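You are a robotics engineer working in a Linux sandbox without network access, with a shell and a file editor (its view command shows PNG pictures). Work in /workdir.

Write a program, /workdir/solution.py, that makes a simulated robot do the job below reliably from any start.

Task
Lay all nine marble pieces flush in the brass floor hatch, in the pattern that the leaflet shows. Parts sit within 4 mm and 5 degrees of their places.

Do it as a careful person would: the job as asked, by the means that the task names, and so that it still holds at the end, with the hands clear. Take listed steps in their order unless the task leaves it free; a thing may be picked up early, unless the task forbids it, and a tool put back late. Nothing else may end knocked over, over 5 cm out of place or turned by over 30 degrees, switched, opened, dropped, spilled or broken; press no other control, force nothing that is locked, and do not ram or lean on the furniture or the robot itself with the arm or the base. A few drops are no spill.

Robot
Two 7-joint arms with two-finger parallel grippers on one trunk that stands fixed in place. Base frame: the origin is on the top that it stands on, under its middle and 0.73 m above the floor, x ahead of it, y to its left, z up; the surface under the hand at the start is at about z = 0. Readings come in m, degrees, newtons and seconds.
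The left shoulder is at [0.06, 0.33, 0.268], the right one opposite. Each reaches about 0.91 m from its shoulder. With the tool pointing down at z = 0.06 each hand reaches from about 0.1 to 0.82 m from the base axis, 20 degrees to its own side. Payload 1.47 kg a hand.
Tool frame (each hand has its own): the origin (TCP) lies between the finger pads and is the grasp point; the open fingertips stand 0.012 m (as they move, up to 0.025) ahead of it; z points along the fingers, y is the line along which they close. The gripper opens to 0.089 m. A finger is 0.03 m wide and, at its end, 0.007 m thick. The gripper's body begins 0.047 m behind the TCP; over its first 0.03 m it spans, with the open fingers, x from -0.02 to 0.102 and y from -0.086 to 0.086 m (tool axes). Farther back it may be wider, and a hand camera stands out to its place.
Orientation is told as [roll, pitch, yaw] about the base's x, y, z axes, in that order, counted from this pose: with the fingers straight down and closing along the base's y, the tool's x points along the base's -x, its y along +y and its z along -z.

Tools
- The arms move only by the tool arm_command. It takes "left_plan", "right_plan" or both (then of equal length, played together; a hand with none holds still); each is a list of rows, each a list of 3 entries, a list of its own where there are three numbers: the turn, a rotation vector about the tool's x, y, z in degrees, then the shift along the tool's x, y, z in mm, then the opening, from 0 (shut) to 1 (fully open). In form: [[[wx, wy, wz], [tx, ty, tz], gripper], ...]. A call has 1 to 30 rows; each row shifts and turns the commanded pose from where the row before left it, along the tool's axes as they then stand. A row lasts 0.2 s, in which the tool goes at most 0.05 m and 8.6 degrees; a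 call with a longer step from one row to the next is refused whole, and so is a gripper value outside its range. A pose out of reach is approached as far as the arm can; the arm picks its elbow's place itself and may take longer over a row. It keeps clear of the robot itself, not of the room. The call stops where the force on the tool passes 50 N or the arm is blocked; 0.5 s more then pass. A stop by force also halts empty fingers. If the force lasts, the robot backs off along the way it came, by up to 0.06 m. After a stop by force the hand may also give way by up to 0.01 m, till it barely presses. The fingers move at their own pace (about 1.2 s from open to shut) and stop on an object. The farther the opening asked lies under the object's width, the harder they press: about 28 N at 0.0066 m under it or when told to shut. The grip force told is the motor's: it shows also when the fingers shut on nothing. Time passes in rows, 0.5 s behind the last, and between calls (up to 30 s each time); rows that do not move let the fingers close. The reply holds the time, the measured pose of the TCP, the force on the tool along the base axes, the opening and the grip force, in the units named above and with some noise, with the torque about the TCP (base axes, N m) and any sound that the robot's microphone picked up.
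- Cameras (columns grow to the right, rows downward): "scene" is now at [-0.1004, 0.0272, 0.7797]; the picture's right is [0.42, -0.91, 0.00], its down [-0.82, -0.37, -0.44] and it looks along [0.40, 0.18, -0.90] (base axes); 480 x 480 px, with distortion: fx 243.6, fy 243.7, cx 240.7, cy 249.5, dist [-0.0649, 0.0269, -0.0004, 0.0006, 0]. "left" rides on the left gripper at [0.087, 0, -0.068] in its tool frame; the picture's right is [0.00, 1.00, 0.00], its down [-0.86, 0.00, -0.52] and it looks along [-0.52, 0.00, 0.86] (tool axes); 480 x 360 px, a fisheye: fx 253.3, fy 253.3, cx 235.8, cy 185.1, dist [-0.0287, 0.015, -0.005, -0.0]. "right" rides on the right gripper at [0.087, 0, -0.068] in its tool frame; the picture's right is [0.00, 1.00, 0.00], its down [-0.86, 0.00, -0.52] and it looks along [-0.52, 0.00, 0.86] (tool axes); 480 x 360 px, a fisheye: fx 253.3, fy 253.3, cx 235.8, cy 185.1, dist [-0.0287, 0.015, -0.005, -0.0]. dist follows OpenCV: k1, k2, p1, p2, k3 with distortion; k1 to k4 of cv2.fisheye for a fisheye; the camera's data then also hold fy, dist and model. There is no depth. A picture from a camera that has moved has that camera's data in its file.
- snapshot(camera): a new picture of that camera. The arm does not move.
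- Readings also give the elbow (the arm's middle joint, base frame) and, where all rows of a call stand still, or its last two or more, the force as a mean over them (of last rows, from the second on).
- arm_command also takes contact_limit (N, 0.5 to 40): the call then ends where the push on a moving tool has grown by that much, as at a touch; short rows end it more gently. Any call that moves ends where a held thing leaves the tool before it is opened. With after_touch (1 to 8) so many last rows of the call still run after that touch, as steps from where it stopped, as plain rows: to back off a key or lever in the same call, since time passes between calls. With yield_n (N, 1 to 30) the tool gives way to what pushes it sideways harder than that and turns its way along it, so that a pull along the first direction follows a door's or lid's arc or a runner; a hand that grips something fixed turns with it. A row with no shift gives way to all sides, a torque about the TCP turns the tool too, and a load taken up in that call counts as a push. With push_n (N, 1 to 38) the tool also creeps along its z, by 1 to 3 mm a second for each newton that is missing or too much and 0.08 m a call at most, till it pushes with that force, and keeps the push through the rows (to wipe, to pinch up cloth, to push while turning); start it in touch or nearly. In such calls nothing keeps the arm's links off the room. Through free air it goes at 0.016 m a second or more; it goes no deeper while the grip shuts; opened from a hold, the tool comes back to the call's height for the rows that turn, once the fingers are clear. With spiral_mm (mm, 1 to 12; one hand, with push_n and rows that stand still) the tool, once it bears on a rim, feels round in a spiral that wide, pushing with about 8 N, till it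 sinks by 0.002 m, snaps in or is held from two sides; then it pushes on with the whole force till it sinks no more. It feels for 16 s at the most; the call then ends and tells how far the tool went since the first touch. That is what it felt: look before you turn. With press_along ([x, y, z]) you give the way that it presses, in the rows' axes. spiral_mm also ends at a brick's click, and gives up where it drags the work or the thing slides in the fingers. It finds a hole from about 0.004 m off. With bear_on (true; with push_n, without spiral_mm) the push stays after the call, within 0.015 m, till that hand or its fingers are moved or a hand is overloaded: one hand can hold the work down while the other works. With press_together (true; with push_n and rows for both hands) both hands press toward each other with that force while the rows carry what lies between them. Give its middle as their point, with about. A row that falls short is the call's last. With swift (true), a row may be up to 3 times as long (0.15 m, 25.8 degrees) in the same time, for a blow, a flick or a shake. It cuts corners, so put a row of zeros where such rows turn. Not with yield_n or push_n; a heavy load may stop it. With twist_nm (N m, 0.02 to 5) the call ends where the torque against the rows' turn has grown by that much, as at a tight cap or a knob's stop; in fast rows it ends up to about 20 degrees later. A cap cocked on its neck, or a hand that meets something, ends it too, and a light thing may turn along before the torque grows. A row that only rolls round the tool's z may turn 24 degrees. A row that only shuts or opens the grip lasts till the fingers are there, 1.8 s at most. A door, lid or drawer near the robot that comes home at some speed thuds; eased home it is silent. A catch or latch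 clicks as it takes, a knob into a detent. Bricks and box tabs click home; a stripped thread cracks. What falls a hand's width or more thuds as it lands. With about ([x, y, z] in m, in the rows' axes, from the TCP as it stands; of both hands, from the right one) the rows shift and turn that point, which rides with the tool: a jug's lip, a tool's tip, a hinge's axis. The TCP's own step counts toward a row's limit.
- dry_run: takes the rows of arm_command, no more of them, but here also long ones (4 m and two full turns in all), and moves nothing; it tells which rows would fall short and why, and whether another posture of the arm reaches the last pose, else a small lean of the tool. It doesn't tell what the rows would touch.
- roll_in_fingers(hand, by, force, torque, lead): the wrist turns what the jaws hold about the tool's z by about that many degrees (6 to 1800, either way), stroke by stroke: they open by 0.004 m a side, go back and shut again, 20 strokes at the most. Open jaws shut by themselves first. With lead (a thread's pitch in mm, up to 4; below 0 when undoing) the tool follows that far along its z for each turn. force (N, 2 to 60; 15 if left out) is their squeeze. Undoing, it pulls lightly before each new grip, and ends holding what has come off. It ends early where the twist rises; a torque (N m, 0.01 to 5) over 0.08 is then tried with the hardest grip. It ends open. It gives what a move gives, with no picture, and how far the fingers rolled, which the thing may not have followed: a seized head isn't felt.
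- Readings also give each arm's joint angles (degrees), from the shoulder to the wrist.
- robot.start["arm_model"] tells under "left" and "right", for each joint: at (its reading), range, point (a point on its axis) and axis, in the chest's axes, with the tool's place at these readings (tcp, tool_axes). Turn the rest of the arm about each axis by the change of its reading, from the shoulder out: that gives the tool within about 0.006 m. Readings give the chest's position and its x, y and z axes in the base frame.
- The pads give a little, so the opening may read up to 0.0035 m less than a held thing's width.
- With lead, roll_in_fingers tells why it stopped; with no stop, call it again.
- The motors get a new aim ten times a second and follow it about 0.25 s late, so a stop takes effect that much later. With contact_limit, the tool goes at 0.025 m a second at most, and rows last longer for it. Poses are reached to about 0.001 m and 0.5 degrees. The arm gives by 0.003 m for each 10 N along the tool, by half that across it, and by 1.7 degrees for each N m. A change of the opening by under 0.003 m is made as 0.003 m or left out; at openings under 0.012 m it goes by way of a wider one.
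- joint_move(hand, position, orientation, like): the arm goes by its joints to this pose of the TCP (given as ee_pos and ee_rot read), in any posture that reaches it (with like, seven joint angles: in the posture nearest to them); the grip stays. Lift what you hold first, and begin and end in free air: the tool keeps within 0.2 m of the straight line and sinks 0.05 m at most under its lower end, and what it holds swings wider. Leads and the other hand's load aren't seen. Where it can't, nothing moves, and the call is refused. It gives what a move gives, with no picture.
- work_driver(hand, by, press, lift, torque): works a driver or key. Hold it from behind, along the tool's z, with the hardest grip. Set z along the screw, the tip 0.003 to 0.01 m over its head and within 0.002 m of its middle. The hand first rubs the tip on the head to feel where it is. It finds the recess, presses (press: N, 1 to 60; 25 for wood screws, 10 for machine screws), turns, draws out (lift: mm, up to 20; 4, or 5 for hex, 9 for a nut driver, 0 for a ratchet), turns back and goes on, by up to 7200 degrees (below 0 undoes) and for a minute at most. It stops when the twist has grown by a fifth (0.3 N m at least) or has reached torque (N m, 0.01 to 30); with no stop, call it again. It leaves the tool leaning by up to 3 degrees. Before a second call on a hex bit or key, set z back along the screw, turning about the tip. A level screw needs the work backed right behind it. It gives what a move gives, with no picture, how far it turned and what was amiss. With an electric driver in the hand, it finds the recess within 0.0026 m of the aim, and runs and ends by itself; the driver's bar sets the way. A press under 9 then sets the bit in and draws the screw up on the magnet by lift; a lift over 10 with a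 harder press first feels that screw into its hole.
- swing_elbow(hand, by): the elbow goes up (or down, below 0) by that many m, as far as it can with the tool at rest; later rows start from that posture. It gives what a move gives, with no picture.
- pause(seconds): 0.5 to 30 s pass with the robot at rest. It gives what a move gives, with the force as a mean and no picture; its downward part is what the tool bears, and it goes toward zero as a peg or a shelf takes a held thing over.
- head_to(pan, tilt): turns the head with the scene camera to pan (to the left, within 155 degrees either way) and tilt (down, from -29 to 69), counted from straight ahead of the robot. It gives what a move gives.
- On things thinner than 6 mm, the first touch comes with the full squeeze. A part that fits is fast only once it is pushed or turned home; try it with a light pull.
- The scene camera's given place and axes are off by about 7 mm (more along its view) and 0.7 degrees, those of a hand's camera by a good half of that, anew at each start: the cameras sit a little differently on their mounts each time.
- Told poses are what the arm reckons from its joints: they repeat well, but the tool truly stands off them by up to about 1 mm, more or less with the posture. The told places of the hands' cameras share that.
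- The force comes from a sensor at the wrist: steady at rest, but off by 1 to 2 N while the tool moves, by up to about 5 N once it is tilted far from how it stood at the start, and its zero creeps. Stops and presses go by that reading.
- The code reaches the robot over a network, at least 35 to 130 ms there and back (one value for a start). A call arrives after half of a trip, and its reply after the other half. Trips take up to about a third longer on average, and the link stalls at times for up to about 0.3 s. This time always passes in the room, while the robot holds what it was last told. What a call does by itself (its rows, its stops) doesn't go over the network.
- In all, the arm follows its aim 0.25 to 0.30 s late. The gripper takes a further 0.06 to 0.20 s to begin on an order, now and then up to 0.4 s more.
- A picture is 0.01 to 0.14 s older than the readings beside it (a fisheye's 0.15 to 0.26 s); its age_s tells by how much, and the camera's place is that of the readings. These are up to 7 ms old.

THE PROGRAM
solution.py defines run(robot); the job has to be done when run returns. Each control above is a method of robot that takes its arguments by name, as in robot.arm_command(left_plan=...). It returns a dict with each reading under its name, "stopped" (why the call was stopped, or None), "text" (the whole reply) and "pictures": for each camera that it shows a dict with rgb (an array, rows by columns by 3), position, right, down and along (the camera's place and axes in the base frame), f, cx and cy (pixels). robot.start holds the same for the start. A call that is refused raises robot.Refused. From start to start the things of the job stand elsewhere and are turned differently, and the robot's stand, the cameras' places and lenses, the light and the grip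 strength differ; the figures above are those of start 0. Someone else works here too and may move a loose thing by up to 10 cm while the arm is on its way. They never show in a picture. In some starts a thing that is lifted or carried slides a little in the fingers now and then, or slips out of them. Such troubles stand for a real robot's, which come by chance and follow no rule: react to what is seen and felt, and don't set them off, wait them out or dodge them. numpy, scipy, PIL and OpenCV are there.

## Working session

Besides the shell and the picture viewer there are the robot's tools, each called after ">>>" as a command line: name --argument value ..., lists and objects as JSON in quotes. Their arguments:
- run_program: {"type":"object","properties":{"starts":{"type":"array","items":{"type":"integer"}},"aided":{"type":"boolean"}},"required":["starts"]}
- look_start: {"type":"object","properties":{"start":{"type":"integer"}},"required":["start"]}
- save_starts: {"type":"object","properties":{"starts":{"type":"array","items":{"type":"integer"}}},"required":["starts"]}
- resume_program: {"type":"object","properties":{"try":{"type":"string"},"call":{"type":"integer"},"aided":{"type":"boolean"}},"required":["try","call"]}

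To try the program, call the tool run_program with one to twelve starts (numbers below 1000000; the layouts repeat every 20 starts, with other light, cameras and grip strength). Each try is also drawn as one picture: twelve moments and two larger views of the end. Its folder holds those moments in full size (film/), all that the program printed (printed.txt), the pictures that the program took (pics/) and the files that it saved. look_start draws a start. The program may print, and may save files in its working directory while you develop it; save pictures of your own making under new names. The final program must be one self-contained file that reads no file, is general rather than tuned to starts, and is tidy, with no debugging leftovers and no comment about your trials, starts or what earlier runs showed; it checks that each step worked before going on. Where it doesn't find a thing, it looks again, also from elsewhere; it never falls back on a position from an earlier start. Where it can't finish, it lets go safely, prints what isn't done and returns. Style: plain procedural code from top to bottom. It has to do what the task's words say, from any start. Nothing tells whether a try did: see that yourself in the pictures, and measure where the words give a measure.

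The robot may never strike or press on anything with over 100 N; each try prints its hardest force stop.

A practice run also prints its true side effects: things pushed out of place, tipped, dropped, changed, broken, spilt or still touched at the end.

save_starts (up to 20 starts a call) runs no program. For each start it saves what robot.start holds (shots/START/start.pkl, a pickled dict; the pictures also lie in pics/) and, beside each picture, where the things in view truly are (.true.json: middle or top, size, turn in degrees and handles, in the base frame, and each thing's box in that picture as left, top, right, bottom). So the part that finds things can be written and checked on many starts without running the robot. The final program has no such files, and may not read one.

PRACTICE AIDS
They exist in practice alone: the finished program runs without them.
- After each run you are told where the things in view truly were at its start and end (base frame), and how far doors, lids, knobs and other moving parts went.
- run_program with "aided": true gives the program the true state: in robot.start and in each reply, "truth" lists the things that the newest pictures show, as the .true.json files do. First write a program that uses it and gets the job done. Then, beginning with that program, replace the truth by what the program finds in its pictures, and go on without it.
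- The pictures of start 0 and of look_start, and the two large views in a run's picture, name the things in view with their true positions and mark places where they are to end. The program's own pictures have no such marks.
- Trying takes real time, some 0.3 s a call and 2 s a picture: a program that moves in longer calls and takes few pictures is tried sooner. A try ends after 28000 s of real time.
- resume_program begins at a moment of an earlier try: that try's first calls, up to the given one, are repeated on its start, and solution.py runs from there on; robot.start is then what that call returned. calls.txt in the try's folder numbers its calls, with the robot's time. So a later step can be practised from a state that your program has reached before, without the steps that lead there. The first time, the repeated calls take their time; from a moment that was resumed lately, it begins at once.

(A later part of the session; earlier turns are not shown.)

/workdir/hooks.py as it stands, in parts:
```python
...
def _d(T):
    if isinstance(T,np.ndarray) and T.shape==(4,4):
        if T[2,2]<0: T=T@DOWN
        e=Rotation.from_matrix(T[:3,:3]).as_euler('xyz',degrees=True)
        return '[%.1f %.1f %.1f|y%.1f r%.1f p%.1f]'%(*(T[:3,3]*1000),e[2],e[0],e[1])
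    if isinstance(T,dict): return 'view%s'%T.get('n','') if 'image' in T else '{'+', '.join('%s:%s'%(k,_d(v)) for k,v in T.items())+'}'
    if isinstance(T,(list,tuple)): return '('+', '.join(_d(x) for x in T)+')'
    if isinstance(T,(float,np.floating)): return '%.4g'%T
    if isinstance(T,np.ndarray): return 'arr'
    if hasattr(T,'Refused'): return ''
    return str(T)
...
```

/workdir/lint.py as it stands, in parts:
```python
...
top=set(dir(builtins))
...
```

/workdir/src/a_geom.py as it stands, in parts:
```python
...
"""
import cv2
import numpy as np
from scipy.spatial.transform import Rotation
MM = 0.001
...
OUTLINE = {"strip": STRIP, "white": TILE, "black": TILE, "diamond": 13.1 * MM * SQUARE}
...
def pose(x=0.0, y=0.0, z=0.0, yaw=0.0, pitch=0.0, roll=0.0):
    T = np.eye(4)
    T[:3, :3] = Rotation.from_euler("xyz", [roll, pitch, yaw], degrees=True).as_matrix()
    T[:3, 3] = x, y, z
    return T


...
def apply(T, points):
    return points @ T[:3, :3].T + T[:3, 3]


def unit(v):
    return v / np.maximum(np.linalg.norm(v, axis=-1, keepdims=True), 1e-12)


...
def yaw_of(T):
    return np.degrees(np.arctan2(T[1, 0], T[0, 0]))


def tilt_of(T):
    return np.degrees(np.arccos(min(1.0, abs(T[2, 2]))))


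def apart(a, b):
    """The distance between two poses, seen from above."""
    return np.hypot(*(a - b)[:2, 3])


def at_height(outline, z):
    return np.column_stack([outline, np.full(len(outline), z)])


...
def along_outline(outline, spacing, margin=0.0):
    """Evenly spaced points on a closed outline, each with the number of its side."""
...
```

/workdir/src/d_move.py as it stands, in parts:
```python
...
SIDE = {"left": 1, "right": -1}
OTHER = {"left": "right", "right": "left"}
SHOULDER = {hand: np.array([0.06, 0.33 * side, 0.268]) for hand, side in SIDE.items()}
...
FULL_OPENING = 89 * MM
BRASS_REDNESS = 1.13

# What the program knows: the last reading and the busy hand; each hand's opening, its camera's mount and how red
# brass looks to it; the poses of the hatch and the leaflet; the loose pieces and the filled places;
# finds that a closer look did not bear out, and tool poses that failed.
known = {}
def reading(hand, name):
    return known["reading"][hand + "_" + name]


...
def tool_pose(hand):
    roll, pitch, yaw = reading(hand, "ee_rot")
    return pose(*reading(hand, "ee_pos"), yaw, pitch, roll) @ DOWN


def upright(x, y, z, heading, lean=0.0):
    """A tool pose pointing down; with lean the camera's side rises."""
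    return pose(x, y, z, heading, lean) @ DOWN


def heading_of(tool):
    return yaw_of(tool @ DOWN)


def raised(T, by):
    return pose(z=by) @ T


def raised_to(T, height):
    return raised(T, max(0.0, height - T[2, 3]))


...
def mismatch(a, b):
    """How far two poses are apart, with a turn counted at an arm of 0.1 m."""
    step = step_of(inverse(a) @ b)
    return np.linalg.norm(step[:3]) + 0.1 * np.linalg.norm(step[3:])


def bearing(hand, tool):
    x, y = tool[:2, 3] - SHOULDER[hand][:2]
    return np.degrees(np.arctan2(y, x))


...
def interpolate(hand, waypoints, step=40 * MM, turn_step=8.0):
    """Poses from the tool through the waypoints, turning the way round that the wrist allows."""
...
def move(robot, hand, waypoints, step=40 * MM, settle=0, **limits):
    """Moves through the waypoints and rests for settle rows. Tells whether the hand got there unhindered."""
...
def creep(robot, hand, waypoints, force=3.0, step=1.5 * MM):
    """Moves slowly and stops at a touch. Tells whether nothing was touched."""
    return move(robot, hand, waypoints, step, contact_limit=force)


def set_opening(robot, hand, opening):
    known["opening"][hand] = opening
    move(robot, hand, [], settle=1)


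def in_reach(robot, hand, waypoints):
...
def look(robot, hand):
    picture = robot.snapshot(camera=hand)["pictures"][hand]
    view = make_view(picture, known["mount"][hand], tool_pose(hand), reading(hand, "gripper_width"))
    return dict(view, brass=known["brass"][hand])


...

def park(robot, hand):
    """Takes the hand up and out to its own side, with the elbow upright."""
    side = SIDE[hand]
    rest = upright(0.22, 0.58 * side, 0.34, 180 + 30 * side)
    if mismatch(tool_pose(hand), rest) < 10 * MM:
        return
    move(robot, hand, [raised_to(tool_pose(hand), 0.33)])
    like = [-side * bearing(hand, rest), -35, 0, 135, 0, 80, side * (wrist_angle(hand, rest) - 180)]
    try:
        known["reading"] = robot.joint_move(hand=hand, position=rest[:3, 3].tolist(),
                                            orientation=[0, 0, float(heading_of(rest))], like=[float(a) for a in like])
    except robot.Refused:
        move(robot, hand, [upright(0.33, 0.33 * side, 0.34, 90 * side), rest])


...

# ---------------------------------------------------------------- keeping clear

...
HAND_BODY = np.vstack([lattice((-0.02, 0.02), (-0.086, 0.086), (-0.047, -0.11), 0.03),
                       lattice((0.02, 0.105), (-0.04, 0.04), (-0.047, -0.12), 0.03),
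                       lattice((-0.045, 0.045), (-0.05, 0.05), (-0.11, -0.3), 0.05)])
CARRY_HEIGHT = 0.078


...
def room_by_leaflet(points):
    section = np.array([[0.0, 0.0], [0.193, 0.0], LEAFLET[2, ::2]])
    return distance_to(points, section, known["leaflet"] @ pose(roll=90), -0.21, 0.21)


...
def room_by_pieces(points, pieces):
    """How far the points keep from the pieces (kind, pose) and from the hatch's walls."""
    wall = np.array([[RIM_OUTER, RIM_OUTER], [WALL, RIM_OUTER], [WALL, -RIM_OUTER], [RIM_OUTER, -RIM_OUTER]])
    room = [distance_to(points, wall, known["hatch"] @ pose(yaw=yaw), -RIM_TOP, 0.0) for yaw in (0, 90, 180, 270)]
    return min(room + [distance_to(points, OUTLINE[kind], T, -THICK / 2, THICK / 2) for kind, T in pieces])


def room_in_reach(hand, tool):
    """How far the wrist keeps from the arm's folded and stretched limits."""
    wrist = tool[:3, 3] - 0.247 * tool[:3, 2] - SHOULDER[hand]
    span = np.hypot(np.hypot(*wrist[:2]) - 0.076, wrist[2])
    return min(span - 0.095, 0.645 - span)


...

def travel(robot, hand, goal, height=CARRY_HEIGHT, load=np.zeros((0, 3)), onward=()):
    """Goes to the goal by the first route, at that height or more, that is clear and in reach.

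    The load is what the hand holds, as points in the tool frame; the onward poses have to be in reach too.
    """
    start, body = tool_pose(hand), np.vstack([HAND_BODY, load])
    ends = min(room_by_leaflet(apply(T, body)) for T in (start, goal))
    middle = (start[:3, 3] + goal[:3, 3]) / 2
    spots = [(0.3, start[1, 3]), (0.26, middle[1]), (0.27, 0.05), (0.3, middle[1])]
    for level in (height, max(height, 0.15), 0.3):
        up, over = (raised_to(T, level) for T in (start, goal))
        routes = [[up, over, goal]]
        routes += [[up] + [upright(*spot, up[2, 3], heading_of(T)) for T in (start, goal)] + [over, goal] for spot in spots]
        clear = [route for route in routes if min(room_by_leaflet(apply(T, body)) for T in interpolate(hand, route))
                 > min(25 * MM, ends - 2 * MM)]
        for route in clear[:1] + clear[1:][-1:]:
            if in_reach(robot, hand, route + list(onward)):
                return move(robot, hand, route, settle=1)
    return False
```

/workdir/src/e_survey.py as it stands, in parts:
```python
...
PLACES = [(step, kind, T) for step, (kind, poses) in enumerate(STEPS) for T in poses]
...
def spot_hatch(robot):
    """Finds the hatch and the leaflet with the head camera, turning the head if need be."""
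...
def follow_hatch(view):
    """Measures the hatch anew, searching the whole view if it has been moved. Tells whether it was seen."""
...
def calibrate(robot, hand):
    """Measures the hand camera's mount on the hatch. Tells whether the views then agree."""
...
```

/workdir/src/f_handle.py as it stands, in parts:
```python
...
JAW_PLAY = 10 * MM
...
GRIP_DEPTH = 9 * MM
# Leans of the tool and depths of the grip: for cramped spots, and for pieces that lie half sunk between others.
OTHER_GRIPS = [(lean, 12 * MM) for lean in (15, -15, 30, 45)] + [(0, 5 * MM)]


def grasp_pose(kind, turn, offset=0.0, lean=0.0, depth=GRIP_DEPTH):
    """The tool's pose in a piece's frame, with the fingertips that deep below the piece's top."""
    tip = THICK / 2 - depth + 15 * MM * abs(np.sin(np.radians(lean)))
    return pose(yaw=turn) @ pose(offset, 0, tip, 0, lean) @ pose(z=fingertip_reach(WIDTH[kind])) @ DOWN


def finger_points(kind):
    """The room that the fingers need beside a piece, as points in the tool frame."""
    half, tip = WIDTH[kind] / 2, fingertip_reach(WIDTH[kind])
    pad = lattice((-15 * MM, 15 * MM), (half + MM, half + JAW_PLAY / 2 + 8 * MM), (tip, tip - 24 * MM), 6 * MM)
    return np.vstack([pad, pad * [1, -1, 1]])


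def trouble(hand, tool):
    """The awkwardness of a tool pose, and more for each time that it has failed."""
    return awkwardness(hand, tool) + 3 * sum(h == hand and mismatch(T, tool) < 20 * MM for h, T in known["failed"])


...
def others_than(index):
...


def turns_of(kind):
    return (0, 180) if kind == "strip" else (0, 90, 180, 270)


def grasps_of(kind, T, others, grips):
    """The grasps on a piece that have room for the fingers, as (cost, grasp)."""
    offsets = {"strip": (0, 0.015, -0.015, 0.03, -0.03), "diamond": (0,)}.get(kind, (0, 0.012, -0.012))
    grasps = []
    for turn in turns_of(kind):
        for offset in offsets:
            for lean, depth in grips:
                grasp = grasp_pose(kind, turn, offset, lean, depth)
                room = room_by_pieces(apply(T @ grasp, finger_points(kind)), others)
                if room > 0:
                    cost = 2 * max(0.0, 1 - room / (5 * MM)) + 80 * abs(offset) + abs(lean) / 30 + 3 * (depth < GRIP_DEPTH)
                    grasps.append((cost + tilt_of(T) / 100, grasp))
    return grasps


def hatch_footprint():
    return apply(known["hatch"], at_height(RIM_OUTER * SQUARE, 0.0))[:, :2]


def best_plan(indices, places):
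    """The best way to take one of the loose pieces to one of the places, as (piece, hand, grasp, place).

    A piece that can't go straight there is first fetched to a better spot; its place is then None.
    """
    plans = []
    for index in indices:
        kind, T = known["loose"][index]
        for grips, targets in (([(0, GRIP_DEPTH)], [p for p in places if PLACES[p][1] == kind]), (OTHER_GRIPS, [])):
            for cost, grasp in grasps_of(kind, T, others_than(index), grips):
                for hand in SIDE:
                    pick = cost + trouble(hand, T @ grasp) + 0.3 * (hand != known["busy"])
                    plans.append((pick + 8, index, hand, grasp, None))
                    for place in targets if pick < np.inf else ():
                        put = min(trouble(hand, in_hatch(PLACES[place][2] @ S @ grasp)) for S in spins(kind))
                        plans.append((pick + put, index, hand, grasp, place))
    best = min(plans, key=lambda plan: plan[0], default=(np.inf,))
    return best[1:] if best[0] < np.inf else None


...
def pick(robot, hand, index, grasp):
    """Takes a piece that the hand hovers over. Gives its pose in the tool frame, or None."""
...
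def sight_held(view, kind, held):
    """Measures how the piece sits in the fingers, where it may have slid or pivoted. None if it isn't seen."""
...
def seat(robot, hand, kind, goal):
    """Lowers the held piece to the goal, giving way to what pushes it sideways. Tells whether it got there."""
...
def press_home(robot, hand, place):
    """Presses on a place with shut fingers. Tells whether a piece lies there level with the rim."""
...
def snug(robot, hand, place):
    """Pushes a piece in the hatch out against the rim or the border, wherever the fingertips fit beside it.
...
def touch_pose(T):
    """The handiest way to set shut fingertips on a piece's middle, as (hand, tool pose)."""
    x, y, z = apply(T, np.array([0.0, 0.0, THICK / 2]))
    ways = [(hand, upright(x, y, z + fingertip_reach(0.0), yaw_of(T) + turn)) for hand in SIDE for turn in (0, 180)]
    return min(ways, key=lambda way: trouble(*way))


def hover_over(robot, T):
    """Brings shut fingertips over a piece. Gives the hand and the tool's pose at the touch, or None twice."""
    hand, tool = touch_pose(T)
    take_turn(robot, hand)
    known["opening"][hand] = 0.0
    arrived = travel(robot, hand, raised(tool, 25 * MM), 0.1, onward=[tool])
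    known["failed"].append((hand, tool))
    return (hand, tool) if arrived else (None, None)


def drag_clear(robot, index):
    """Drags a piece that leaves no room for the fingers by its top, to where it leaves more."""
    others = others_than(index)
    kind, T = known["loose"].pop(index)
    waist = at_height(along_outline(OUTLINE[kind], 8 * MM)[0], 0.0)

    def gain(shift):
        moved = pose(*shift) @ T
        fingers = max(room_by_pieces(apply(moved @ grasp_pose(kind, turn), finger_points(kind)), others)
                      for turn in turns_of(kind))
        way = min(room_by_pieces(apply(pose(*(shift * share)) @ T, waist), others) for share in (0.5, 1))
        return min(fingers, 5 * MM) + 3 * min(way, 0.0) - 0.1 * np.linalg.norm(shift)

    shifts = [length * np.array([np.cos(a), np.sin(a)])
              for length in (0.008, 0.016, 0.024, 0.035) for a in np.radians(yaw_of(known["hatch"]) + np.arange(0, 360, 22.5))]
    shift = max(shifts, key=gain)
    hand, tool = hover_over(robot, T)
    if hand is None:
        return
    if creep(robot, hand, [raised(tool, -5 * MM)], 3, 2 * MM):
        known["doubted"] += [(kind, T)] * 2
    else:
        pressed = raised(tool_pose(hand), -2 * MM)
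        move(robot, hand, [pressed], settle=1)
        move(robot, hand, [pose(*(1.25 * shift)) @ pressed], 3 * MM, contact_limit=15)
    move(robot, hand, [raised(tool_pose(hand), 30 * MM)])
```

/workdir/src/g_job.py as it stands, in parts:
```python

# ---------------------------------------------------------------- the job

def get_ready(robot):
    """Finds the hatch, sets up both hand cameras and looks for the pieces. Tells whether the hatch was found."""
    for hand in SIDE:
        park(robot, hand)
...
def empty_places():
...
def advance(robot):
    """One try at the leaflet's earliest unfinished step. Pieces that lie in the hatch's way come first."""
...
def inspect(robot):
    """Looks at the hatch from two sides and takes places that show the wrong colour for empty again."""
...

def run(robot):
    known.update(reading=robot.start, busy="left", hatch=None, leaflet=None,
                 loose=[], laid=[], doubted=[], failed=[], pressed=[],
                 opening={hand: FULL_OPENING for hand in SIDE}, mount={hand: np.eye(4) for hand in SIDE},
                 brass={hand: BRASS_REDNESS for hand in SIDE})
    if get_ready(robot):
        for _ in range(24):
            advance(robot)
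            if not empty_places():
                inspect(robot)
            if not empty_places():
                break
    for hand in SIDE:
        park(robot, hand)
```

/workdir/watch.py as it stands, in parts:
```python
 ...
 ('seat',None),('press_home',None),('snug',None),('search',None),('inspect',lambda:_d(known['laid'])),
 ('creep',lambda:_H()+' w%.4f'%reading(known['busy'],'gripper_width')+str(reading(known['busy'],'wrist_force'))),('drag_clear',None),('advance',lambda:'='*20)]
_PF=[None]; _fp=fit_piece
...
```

View /workdir/runs/016_start13/film.png

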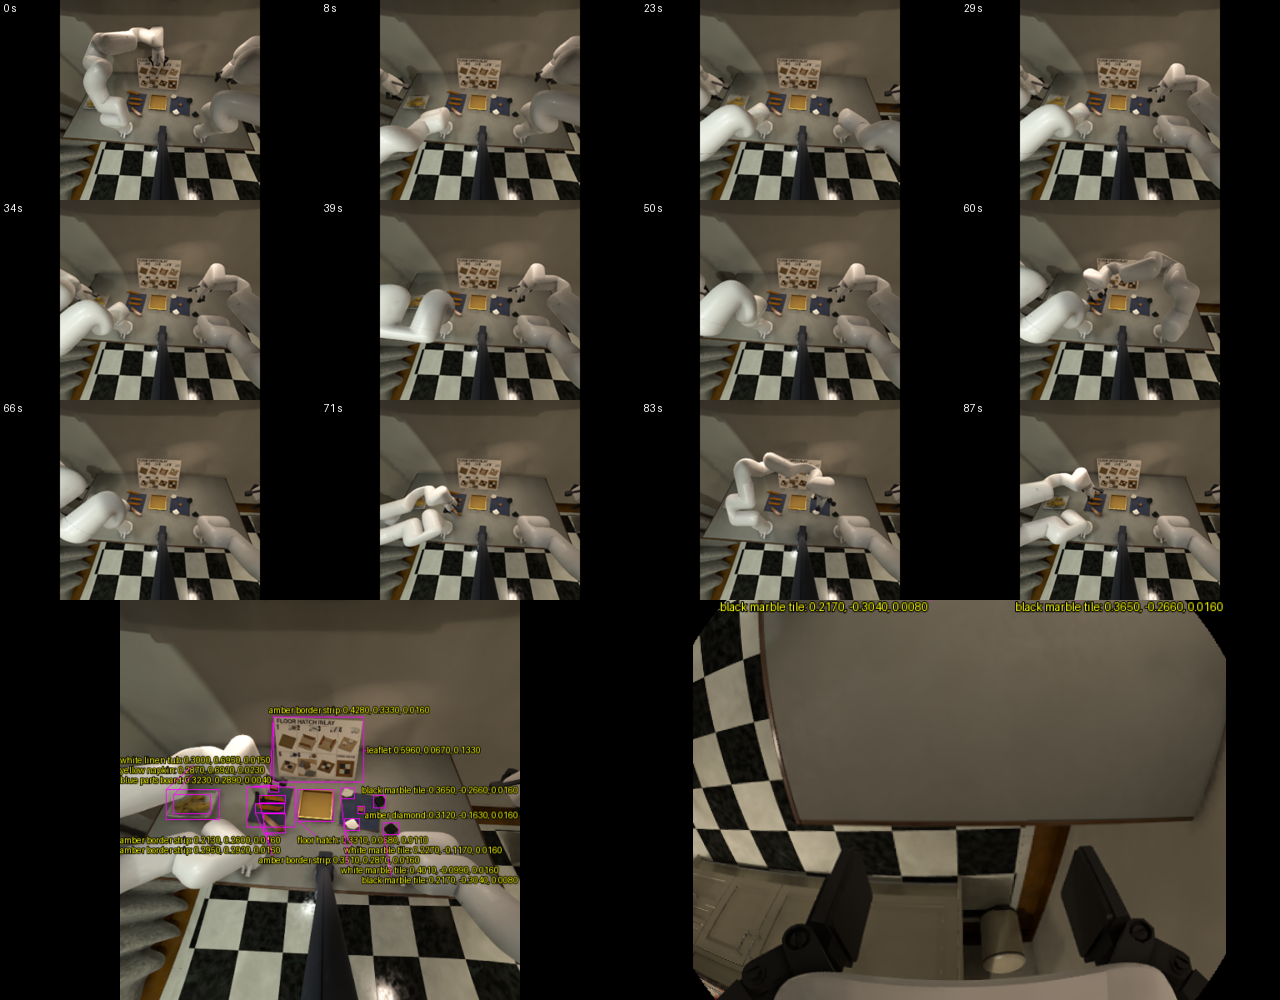

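```bash
cd /workdir && cat > sub.py <<'E'
def sub(f,a,b):
    f='/workdir/src/'+f; s=open(f).read(); assert s.count(a)==1,(f,a[:60],s.count(a)); open(f,'w').write(s.replace(a,b))
def between(f,a,z,b):
    f='/workdir/src/'+f; s=open(f).read(); i=s.index(a); j=s.index(z,i) if z else len(s); open(f,'w').write(s[:i]+b+s[j:])
E
python3 - <<'E'
from sub import *
between('d_move.py','def park(robot, hand):','# ---------------------------------------------------------------- keeping clear','''def gate(hand):
    """A high pose in front of the hand's own shoulder, where the elbow swings freely."""
    return upright(0.3, 0.27 * SIDE[hand], TOP_HEIGHT, 90 * SIDE[hand])


def rest(hand):
    return upright(0.22, 0.58 * SIDE[hand], TOP_HEIGHT, 90 * SIDE[hand])


def parked(hand):
    return mismatch(tool_pose(hand), rest(hand)) < 15 * MM


def raise_elbow(robot, hand):
    known["reading"] = robot.swing_elbow(hand=hand, by=0.3)


def park(robot, hand):
    """Takes the hand up and out to its own side, with the elbow upright."""
    if not parked(hand):
        move(robot, hand, [raised_to(tool_pose(hand), TOP_HEIGHT)])
        if move(robot, hand, [gate(hand), rest(hand)]):
            raise_elbow(robot, hand)


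def take_turn(robot, hand):
    """Makes room for this hand, and brings it forward if it is parked."""
    park(robot, OTHER[hand])
    known["busy"] = hand
    if parked(hand):
        move(robot, hand, [gate(hand)])
        raise_elbow(robot, hand)


''')
sub('d_move.py','''BRASS_REDNESS = 1.13
''','''BRASS_REDNESS = 1.13
CARRY_HEIGHT = 0.078
# At this height the fingers pass over the leaflet and the wrist stays under the shelf on the wall.
TOP_HEIGHT = 0.3
''')
sub('d_move.py','''(-0.11, -0.3), 0.05)])
CARRY_HEIGHT = 0.078
''','''(-0.11, -0.3), 0.05)])
''')
sub('d_move.py','''    """How far the wrist keeps from the arm's folded and stretched limits."""
    wrist = tool[:3, 3] - 0.247 * tool[:3, 2] - SHOULDER[hand]
    span = np.hypot(np.hypot(*wrist[:2]) - 0.076, wrist[2])
    return min(span - 0.095, 0.645 - span)
''','''    """How far the wrist keeps from the arm's folded and stretched limits, and from the other arm."""
    wrist = tool[:3, 3] - 0.247 * tool[:3, 2]
    own, other = wrist - SHOULDER[hand], wrist - SHOULDER[OTHER[hand]]
    span = np.hypot(np.hypot(*own[:2]) - 0.076, own[2])
    return min(span - 0.095, 0.645 - span, np.hypot(*other[:2]) - 0.24)
''')
between('d_move.py','def travel(',None,'''def take_route(robot, hand, goal, height, load, onward):
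    """Goes to the goal by the first route, at that height or more, that is clear of the leaflet and in reach."""
    start, body = tool_pose(hand), np.vstack([HAND_BODY, load])
    needed = min([27 * MM] + [room_by_leaflet(apply(T, body)) for T in (start, goal)]) - 2 * MM
    middle = (start[1, 3] + goal[1, 3]) / 2
    spots = [(0.3, start[1, 3]), (0.26, middle), (0.27, 0.05), (0.3, middle)]
    for level in (height, max(height, 0.15), TOP_HEIGHT):
        up, over = (raised_to(T, level) for T in (start, goal))
        turns = [[upright(*spot, up[2, 3], heading_of(T)) for T in (start, goal)] for spot in spots]
        routes = [[up] + turn + [over, goal] for turn in [[]] + turns]
        clear = [route for route in routes
                 if min(room_by_leaflet(apply(T, body)) for T in interpolate(hand, route)) > needed]
        for route in clear[:1] + clear[1:][-1:]:
            if in_reach(robot, hand, route + list(onward)):
                return move(robot, hand, route, settle=1)
    return False


def travel(robot, hand, goal, height=CARRY_HEIGHT, load=np.zeros((0, 3)), onward=()):
    """Goes to the goal at that height or more. Tells whether the hand got there.

    The load is what the hand holds, as points in the tool frame; the onward poses have to be in reach too.
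    An elbow that a reach close to the shoulder has swung aside is set upright before a long way.
    """
    start = tool_pose(hand)
    elbow = apply(pose(yaw=-bearing(hand, start)), reading(hand, "elbow") - SHOULDER[hand])
    if abs(elbow[1]) > 0.13 and apart(start, goal) > 0.08:
        height, spot = max(height, CARRY_HEIGHT), start.copy()
        spot[:3, 3] = *gate(hand)[:2, 3], max(height, start[2, 3])
        if take_route(robot, hand, spot, height, load, ()):
            raise_elbow(robot, hand)
        elif known["reading"]["stopped"]:
            return False
    return take_route(robot, hand, goal, height, load, onward)
''')
sub('e_survey.py','''    take_turn(robot, hand)
    known["opening"][hand] = FULL_OPENING
    return [look(robot, hand) for station in stations if travel(robot, hand, station, min(0.2, station[2, 3]))]
''','''    take_turn(robot, hand)
    known["opening"][hand] = FULL_OPENING
    views = [look(robot, hand) for station in stations if travel(robot, hand, station, min(0.2, station[2, 3]))]
    if not views:
        park(robot, hand)
    return views
''')
sub('f_handle.py','''OTHER_GRIPS = [(lean, 12 * MM) for lean in (15, -15, 30, 45)] + [(0, 5 * MM)]
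''','''OTHER_GRIPS = [(lean, 12 * MM) for lean in (15, -15, 30, 45)] + [(0, 5 * MM)]
# How far off its middle a piece may be taken.
OFFSETS = {"strip": MM * np.arange(-45, 46, 15), "white": MM * np.arange(-12, 13, 12),
           "black": MM * np.arange(-12, 13, 12), "diamond": [0.0]}
''')
between('f_handle.py','def grasps_of(','def hatch_footprint','''def room_for_fingers(kind, tool, others):
    return room_by_pieces(apply(tool, finger_points(kind)), others)


def grasps_of(kind, T, others, grips):
    """The grasps on a piece that have room for the fingers, as (cost, grasp)."""
    grasps = []
    for turn, offset, (lean, depth) in itertools.product(turns_of(kind), OFFSETS[kind], grips):
        grasp = grasp_pose(kind, turn, offset, lean, depth)
        room = room_for_fingers(kind, T @ grasp, others)
        if room > 0:
            cost = 2 * max(0.0, 1 - room / (5 * MM)) + 80 * abs(offset) + abs(lean) / 30 + 3 * (depth < GRIP_DEPTH)
            grasps.append((cost + tilt_of(T) / 100, grasp))
    return grasps


''')
sub('a_geom.py','import cv2\n','import itertools\n\nimport cv2\n')
sub('f_handle.py','''    return min(ways, key=lambda way: trouble(*way))
''','''    return min(ways, key=lambda way: trouble(*way) + 0.3 * (way[0] != known["busy"]))
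''')
between('f_handle.py','def drag_clear(',None,'''def best_drag(kind, T, others):
    """The shortest free way to where a piece leaves room for the fingers, other than those already tried."""
    waist = at_height(along_outline(OUTLINE[kind], 8 * MM)[0], 0.0)

    def gain(shift):
        moved = pose(*shift) @ T
        fingers = max(room_for_fingers(kind, moved @ grasp_pose(kind, turn, offset), others) - 0.05 * abs(offset)
                      for turn in turns_of(kind)[:2] for offset in OFFSETS[kind])
        way = min(room_by_pieces(apply(pose(*(shift * share)) @ T, waist), others) for share in (0.3, 0.6, 1))
        leaflet = room_by_leaflet(apply(moved, waist)) - 20 * MM
        tried = sum(apart(T, start) < 20 * MM and unit(shift) @ unit(past) > 0.5 for start, past in known["dragged"])
        return min(fingers, 5 * MM) + 3 * min(way, leaflet, 0.0) - 0.08 * np.linalg.norm(shift) - 15 * MM * tried

    headings = np.radians(np.append(yaw_of(T) + np.arange(0, 360, 22.5), yaw_of(known["hatch"]) + np.arange(0, 360, 90)))
    return max((length * MM * np.array([np.cos(a), np.sin(a)]) for length in (8, 16, 24, 35, 50, 70) for a in headings),
               key=gain)


def drag_clear(robot, index):
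    """Drags a piece that leaves no room for the fingers by its top."""
    shift = best_drag(*known["loose"][index], others_than(index))
    kind, T = known["loose"].pop(index)
    hand, tool = hover_over(robot, T)
    if hand is None:
        return
    if creep(robot, hand, [raised(tool, -5 * MM)], 3, 2 * MM):
        known["doubted"] += [(kind, T)] * 2
    else:
        known["dragged"].append((T, shift))
        pressed = raised(tool_pose(hand), -2 * MM)
        move(robot, hand, [pressed], settle=1)
        move(robot, hand, [pose(*(1.25 * shift)) @ pressed], 3 * MM, contact_limit=15)
    move(robot, hand, [raised(tool_pose(hand), 30 * MM)])
''')
sub('g_job.py','''    for hand in SIDE:
        park(robot, hand)
    if not spot_hatch(robot):''','''    for hand in ("left", "right", "left"):
        park(robot, hand)
    if not spot_hatch(robot):''')
between('g_job.py','def run(robot):',None,'''def withdraw(robot, hand):
    """Sets down what the hand may still hold, and parks it."""
    width = reading(hand, "gripper_width")
    if width > known["opening"][hand] + 6 * MM:
        creep(robot, hand, [raised(tool_pose(hand), 25 * MM - tool_pose(hand)[2, 3])], 3, 3 * MM)
        set_opening(robot, hand, width + JAW_PLAY)
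    park(robot, hand)


def run(robot):
    known.update(reading=robot.start, busy="left", hatch=None, leaflet=None,
                 loose=[], laid=[], doubted=[], failed=[], pressed=[], dragged=[],
                 opening={hand: FULL_OPENING for hand in SIDE}, mount={hand: np.eye(4) for hand in SIDE},
                 brass={hand: BRASS_REDNESS for hand in SIDE})
    try:
        for _ in range(MOST_TRIES if get_ready(robot) else 0):
            advance(robot)
            if not empty_places():
                inspect(robot)
            if not empty_places():
                break
    except robot.Refused as refusal:
        print("The robot refused a call:", refusal)
    for hand in (known["busy"], OTHER[known["busy"]]):
        withdraw(robot, hand)
    if known["hatch"] is None:
        print("Not done: the hatch was not found.")
    elif empty_places():
        print("Not done: these pieces are not laid:", ", ".join(PLACES[place][1] for place in empty_places()))
    else:
        print("All nine pieces are laid.")
''')
sub('g_job.py','''# ---------------------------------------------------------------- the job
''','''# ---------------------------------------------------------------- the job

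MOST_TRIES = 45

''')
E
./build.sh && python3 lint.py; ./build.sh dev; sed -i "s/('drag_clear',None)/('drag_clear',None),('best_drag',None),('raise_elbow',lambda:str(reading(known['busy'],'joint angles')))/" watch.py; sed -i "s/if isinstance(T,np.ndarray): return 'arr'/if isinstance(T,np.ndarray): return str(np.round(T,4).tolist()) if T.size<4 else 'arr'/" hooks.py; ./build.sh dev
```

```text
1420 solution.py
unused ['run']
long [325, 424, 481, 1293]
1494 solution.py
1494 solution.py
```

>>> run_program --starts '[8,10,17,9]' --aided true

```text
start 8: the program ran to its end; ended at 636 s after 459 calls; force stops 0; side effects: none; picture: runs/017_start8/film.png
truly, at the start (base frame, m): floor hatch middle [0.269, 0.119, 0.011], turned 176.0 degrees; amber border strip middle [0.181, 0.33, 0.016], turned -90.0 degrees; white marble tile middle [0.209, -0.023, 0.016], turned 125.0 degrees; amber border strip middle [0.237, 0.33, 0.016], turned 90.0 degrees; black marble tile middle [0.348, -0.146, 0.016], turned -142.0 degrees; amber border strip middle [0.293, 0.33, 0.016], turned -90.0 degrees; white marble tile middle [0.361, -0.019, 0.015], turned -113.0 degrees; amber border strip middle [0.349, 0.33, 0.016], turned -90.0 degrees; black marble tile middle [0.166, -0.152, 0.016], turned -63.0 degrees; amber diamond middle [0.255, -0.105, 0.016], turned -90.0 degrees; leaflet middle [0.522, 0.165, 0.133], turned -90.0 degrees; blue parts board middle [0.265, 0.33, 0.004], turned -90.0 degrees; blue parts board middle [0.255, -0.105, 0.004], turned -90.0 degrees
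truly, at the end (base frame, m): floor hatch middle [0.269, 0.119, 0.011], turned 176.0 degrees; amber border strip middle [0.265, 0.056, 0.014], turned -4.0 degrees; white marble tile middle [0.245, 0.147, 0.014], turned 86.0 degrees; amber border strip middle [0.274, 0.182, 0.014], turned 176.0 degrees; black marble tile middle [0.297, 0.143, 0.014], turned -4.0 degrees; amber border strip middle [0.207, 0.123, 0.014], turned -94.0 degrees; white marble tile middle [0.294, 0.091, 0.014], turned -94.0 degrees; amber border strip middle [0.332, 0.115, 0.014], turned 86.0 degrees; black marble tile middle [0.241, 0.095, 0.014], turned 176.0 degrees; amber diamond middle [0.27, 0.119, 0.014], turned 132.0 degrees; yellow napkin middle [0.237, 0.742, 0.023], its own corners [[0.224, 0.752, 0.007], [0.273, 0.677, 0.005], [0.242, 0.706, 0.046], [0.25, 0.794, 0.005]], 15% lying open; white linen tub middle [0.25, 0.745, 0.015], turned -90.0 degrees; blue parts board middle [0.265, 0.33, 0.004], turned -90.0 degrees

start 10: the program ran to its end; ended at 529 s after 381 calls; force stops 0; side effects: none; picture: runs/017_start10/film.png
truly, at the start (base frame, m): floor hatch middle [0.359, 0.173, 0.011], turned 90.0 degrees; amber border strip middle [0.222, 0.428, 0.016], turned 69.0 degrees; white marble tile middle [0.291, 0.028, 0.016], turned -150.0 degrees; amber border strip middle [0.281, 0.393, 0.016], turned 87.0 degrees; black marble tile middle [0.405, -0.114, 0.016], turned 105.0 degrees; amber border strip middle [0.361, 0.386, 0.016], turned -97.0 degrees; white marble tile middle [0.394, 0.002, 0.016], turned 71.0 degrees; amber border strip middle [0.417, 0.473, 0.016], turned 88.0 degrees; black marble tile middle [0.108, -0.171,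 0.008], turned 126.0 degrees; amber diamond middle [0.305, -0.055, 0.016], turned -90.0 degrees; leaflet middle [0.578, 0.232, 0.133], turned -86.0 degrees; blue parts board middle [0.305, -0.055, 0.004], turned -90.0 degrees; blue parts board middle [0.309, 0.391, 0.004], turned -93.0 degrees
truly, at the end (base frame, m): floor hatch middle [0.359, 0.173, 0.011], turned 90.0 degrees; amber border strip middle [0.359, 0.237, 0.014], turned -180.0 degrees; white marble tile middle [0.333, 0.2, 0.014], turned 90.0 degrees; amber border strip middle [0.296, 0.173, 0.014], turned -90.0 degrees; black marble tile middle [0.333, 0.147, 0.014], turned -180.0 degrees; amber border strip middle [0.422, 0.174, 0.014], turned 90.0 degrees; white marble tile middle [0.386, 0.147, 0.014], turned -90.0 degrees; amber border strip middle [0.361, 0.11, 0.014], turned 0.0 degrees; black marble tile middle [0.384, 0.199, 0.014], turned 0.0 degrees; amber diamond middle [0.359, 0.174, 0.014], turned -135.0 degrees; yellow napkin middle [0.287, 0.792, 0.023], its own corners [[0.274, 0.802, 0.007], [0.323, 0.727, 0.005], [0.292, 0.756, 0.046], [0.3, 0.844, 0.005]], 15% lying open; blue parts board middle [0.309, 0.391, 0.004], turned -93.0 degrees; white linen tub middle [0.3, 0.795, 0.015], turned -90.0 degrees

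start 17: the program ran to its end; ended at 511 s after 360 calls; force stops 0; side effects: none; picture: runs/017_start17/film.png
truly, at the start (base frame, m): floor hatch middle [0.324, 0.156, 0.011], turned -92.0 degrees; amber border strip middle [0.231, 0.411, 0.016], turned -98.0 degrees; white marble tile middle [0.244, -0.014, 0.016], turned 40.0 degrees; amber border strip middle [0.282, 0.358, 0.016], turned 77.0 degrees; black marble tile middle [0.403, -0.106, 0.016], turned -124.0 degrees; amber border strip middle [0.342, 0.396, 0.016], turned -98.0 degrees; white marble tile middle [0.414, 0.001, 0.015], turned -94.0 degrees; amber border strip middle [0.416, 0.367, 0.016], turned 88.0 degrees; black marble tile middle [0.25, -0.214, 0.008], turned -131.0 degrees; amber diamond middle [0.309, -0.048, 0.016], turned -90.0 degrees; leaflet middle [0.566, 0.129, 0.133], turned -86.0 degrees; blue parts board middle [0.309, -0.048, 0.004], turned -90.0 degrees; blue parts board middle [0.315, 0.4, 0.004], turned -98.0 degrees
truly, at the end (base frame, m): floor hatch middle [0.324, 0.156, 0.011], turned -92.0 degrees; amber border strip middle [0.326, 0.219, 0.014], turned 178.0 degrees; white marble tile middle [0.298, 0.183, 0.014], turned 88.0 degrees; amber border strip middle [0.261, 0.157, 0.014], turned -92.0 degrees; black marble tile middle [0.297, 0.131, 0.014], turned 178.0 degrees; amber border strip middle [0.387, 0.154, 0.014], turned 88.0 degrees; white marble tile middle [0.349, 0.13, 0.014], turned -92.0 degrees; amber border strip middle [0.322, 0.093, 0.014], turned -2.0 degrees; black marble tile middle [0.351, 0.18, 0.014], turned -2.0 degrees; amber diamond middle [0.325, 0.155, 0.014], turned 43.0 degrees; yellow napkin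 middle [0.287, 0.792, 0.023], its own corners [[0.274, 0.802, 0.007], [0.323, 0.727, 0.005], [0.292, 0.756, 0.046], [0.3, 0.844, 0.005]], 15% lying open; blue parts board middle [0.315, 0.4, 0.004], turned -98.0 degrees; white linen tub middle [0.3, 0.795, 0.015], turned -90.0 degrees

start 9: the program ran to its end; ended at 628 s after 432 calls; force stops 0; side effects: none; picture: runs/017_start9/film.png
truly, at the start (base frame, m): floor hatch middle [0.316, 0.126, 0.011], turned -86.0 degrees; amber border strip middle [0.214, 0.336, 0.016], turned 93.0 degrees; white marble tile middle [0.211, -0.054, 0.016], turned -19.0 degrees; amber border strip middle [0.287, 0.33, 0.016], turned 90.0 degrees; black marble tile middle [0.384, -0.149, 0.016], turned 29.0 degrees; amber border strip middle [0.343, 0.33, 0.016], turned -90.0 degrees; white marble tile middle [0.357, -0.025, 0.016], turned 17.0 degrees; amber border strip middle [0.399, 0.33, 0.016], turned -90.0 degrees; black marble tile middle [0.157, -0.168, 0.008], turned 170.0 degrees; amber diamond middle [0.289, -0.047, 0.016], turned -73.0 degrees; leaflet middle [0.552, 0.052, 0.133], turned -91.0 degrees; blue parts board middle [0.305, -0.105, 0.004], turned -90.0 degrees; blue parts board middle [0.315, 0.33, 0.004], turned -90.0 degrees
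truly, at the end (base frame, m): floor hatch middle [0.316, 0.126, 0.011], turned -86.0 degrees; amber border strip middle [0.321, 0.063, 0.014], turned 4.0 degrees; white marble tile middle [0.288, 0.15, 0.014], turned 94.0 degrees; amber border strip middle [0.254, 0.121, 0.014], turned -86.0 degrees; black marble tile middle [0.292, 0.098, 0.014], turned -176.0 degrees; amber border strip middle [0.379, 0.131, 0.014], turned 94.0 degrees; white marble tile middle [0.345, 0.102, 0.014], turned -86.0 degrees; amber border strip middle [0.312, 0.189, 0.014], turned -176.0 degrees; black marble tile middle [0.34, 0.153, 0.014], turned 4.0 degrees; amber diamond middle [0.316, 0.126, 0.014], turned 139.0 degrees; yellow napkin middle [0.287, 0.742, 0.023], its own corners [[0.274, 0.752, 0.007], [0.323, 0.677, 0.005], [0.292, 0.706, 0.046], [0.3, 0.794, 0.005]], 15% lying open; white linen tub middle [0.3, 0.745, 0.015], turned -90.0 degrees; blue parts board middle [0.315, 0.33, 0.004], turned -90.0 degrees
```

```bash
cd /workdir && ls runs/017_start8 runs/017_start8/film | head -40; cat > ev <<'E'
#!/bin/bash
# ev RUN : notable events of each try
for d in /workdir/runs/$1_start*; do s=${d##*start}; echo "== $s"; /workdir/p $1 $s | grep -E "left the tool|dry |set_aside|drag|END|search|Traceback|Error|seat.*False|press_home.*False|snug.*False|pick.*None|best_plan.*None|sight_held.*None|follow_hatch.*False|calibrate.*False|Not done|refused|arm_command" | grep -v "TOUCH" | cut -c1-${W:-150} | awk '/ dry /{n++; if(n>6) next} {print}'; done
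E
chmod +x ev; ./ev 017
```

```text
runs/017_start8:
calls.txt
film
film.png
log.pkl
pics
printed.txt
solution.py

runs/017_start8/film:
00_0s.png
01_22s.png
02_62s.png
03_85s.png
04_109s.png
05_158s.png
06_196s.png
07_278s.png
08_346s.png
09_433s.png
10_597s.png
11_636s.png
== 10
   #120 dry left hand would fall short: row 10 (row 10: the arm would meet the robot's body; short by 0.01 m and 3.0 degrees; another posture of the a
   #121 dry left hand would fall short: row 15 (row 15: the arm would meet the robot's body; short by 0.01 m and 3.0 degrees; another posture of the a
   #122 dry left hand would fall short: row 12 (row 12: the arm would meet the robot's body; short by 0.011 m and 3.0 degrees; another posture of the 
   #123 dry left hand would fall short: row 17 (row 17: the arm would meet the robot's body; short by 0.01 m and 3.0 degrees; another posture of the a
   #124 dry left hand would fall short: row 15 (row 15: the arm would meet the robot's body; short by 0.01 m and 3.0 degrees; another posture of the a
   #125 dry left hand would fall short: row 20 (row 20: the arm would meet the robot's body; short by 0.01 m and 3.0 degrees; another posture of the a
END calls 381 real 604 laid [1, 0, 3, 2, 5, 4, 7, 6, 8]
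== 17
END calls 360 real 574 laid [1, 0, 2, 3, 5, 4, 7, 6, 8]
== 8
#156 best_plan ((5), (3)) -> (5, left, [-47.6 0.0 24.2|y180.0 r0.0 p45.0], None) 
   #157 dry left hand would fall short: row 3, 4, 5 (row 3: joint 2, 4 at its end (1 is at the shoulder); short by 0.052 m and 12.0 degrees; another p
#178 set_aside (left, strip, [15.6 0.0 50.4|y180.0 r0.0 p45.1]) -> None ((strip, [269.7 327.3 16.1|y-90.0 r0.1 p-0.1]))
   #179 dry left hand would fall short: row 4, 5, 6, 7, 8, 9, 10, 11, 12 (row 4: joint 2, 4 at its end (1 is at the shoulder); short by 0.007 m and 19
   #297 arm_command left [0.3479, -0.147, 0.0497] w 0.0374 F [0.2, 0.3, -0.2] the held thing left the tool; the commanded pose is now the measured one
#303 press_home (left, 7) -> False 
#347 search (black) -> None 
#412 pick (right, 0, [0.0 0.0 23.9|y0.0]) -> None 
#418 search (diamond) -> None 
END calls 459 real 724 laid [1, 0, 2, 3, 5, 4, 7, 6, 8]
== 9
   #69 arm_command left [0.284, 0.3039, 0.0778] w 0.0121 F [-0.1, 0.3, 0.0] the held thing left the tool; the commanded pose is now the measured one [
#75 search (strip) -> None 
#137 snug (left, 0) -> False 
#143 search (strip) -> None 
#154 snug (left, 0) -> False 
#160 search (strip) -> None 
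#203 best_plan ((5), (3)) -> (5, left, [-12.5 0.0 25.1|y180.0 r0.0 p30.0], None) 
#221 set_aside (left, strip, [-1.3 0.0 27.7|y180.0 r0.0 p30.1]) -> None ((strip, [269.7 334.9 15.9|y93.3 r0.2 p-0.1]))
END calls 432 real 707 laid [1, 0, 2, 3, 5, 4, 7, 6, 8]
```

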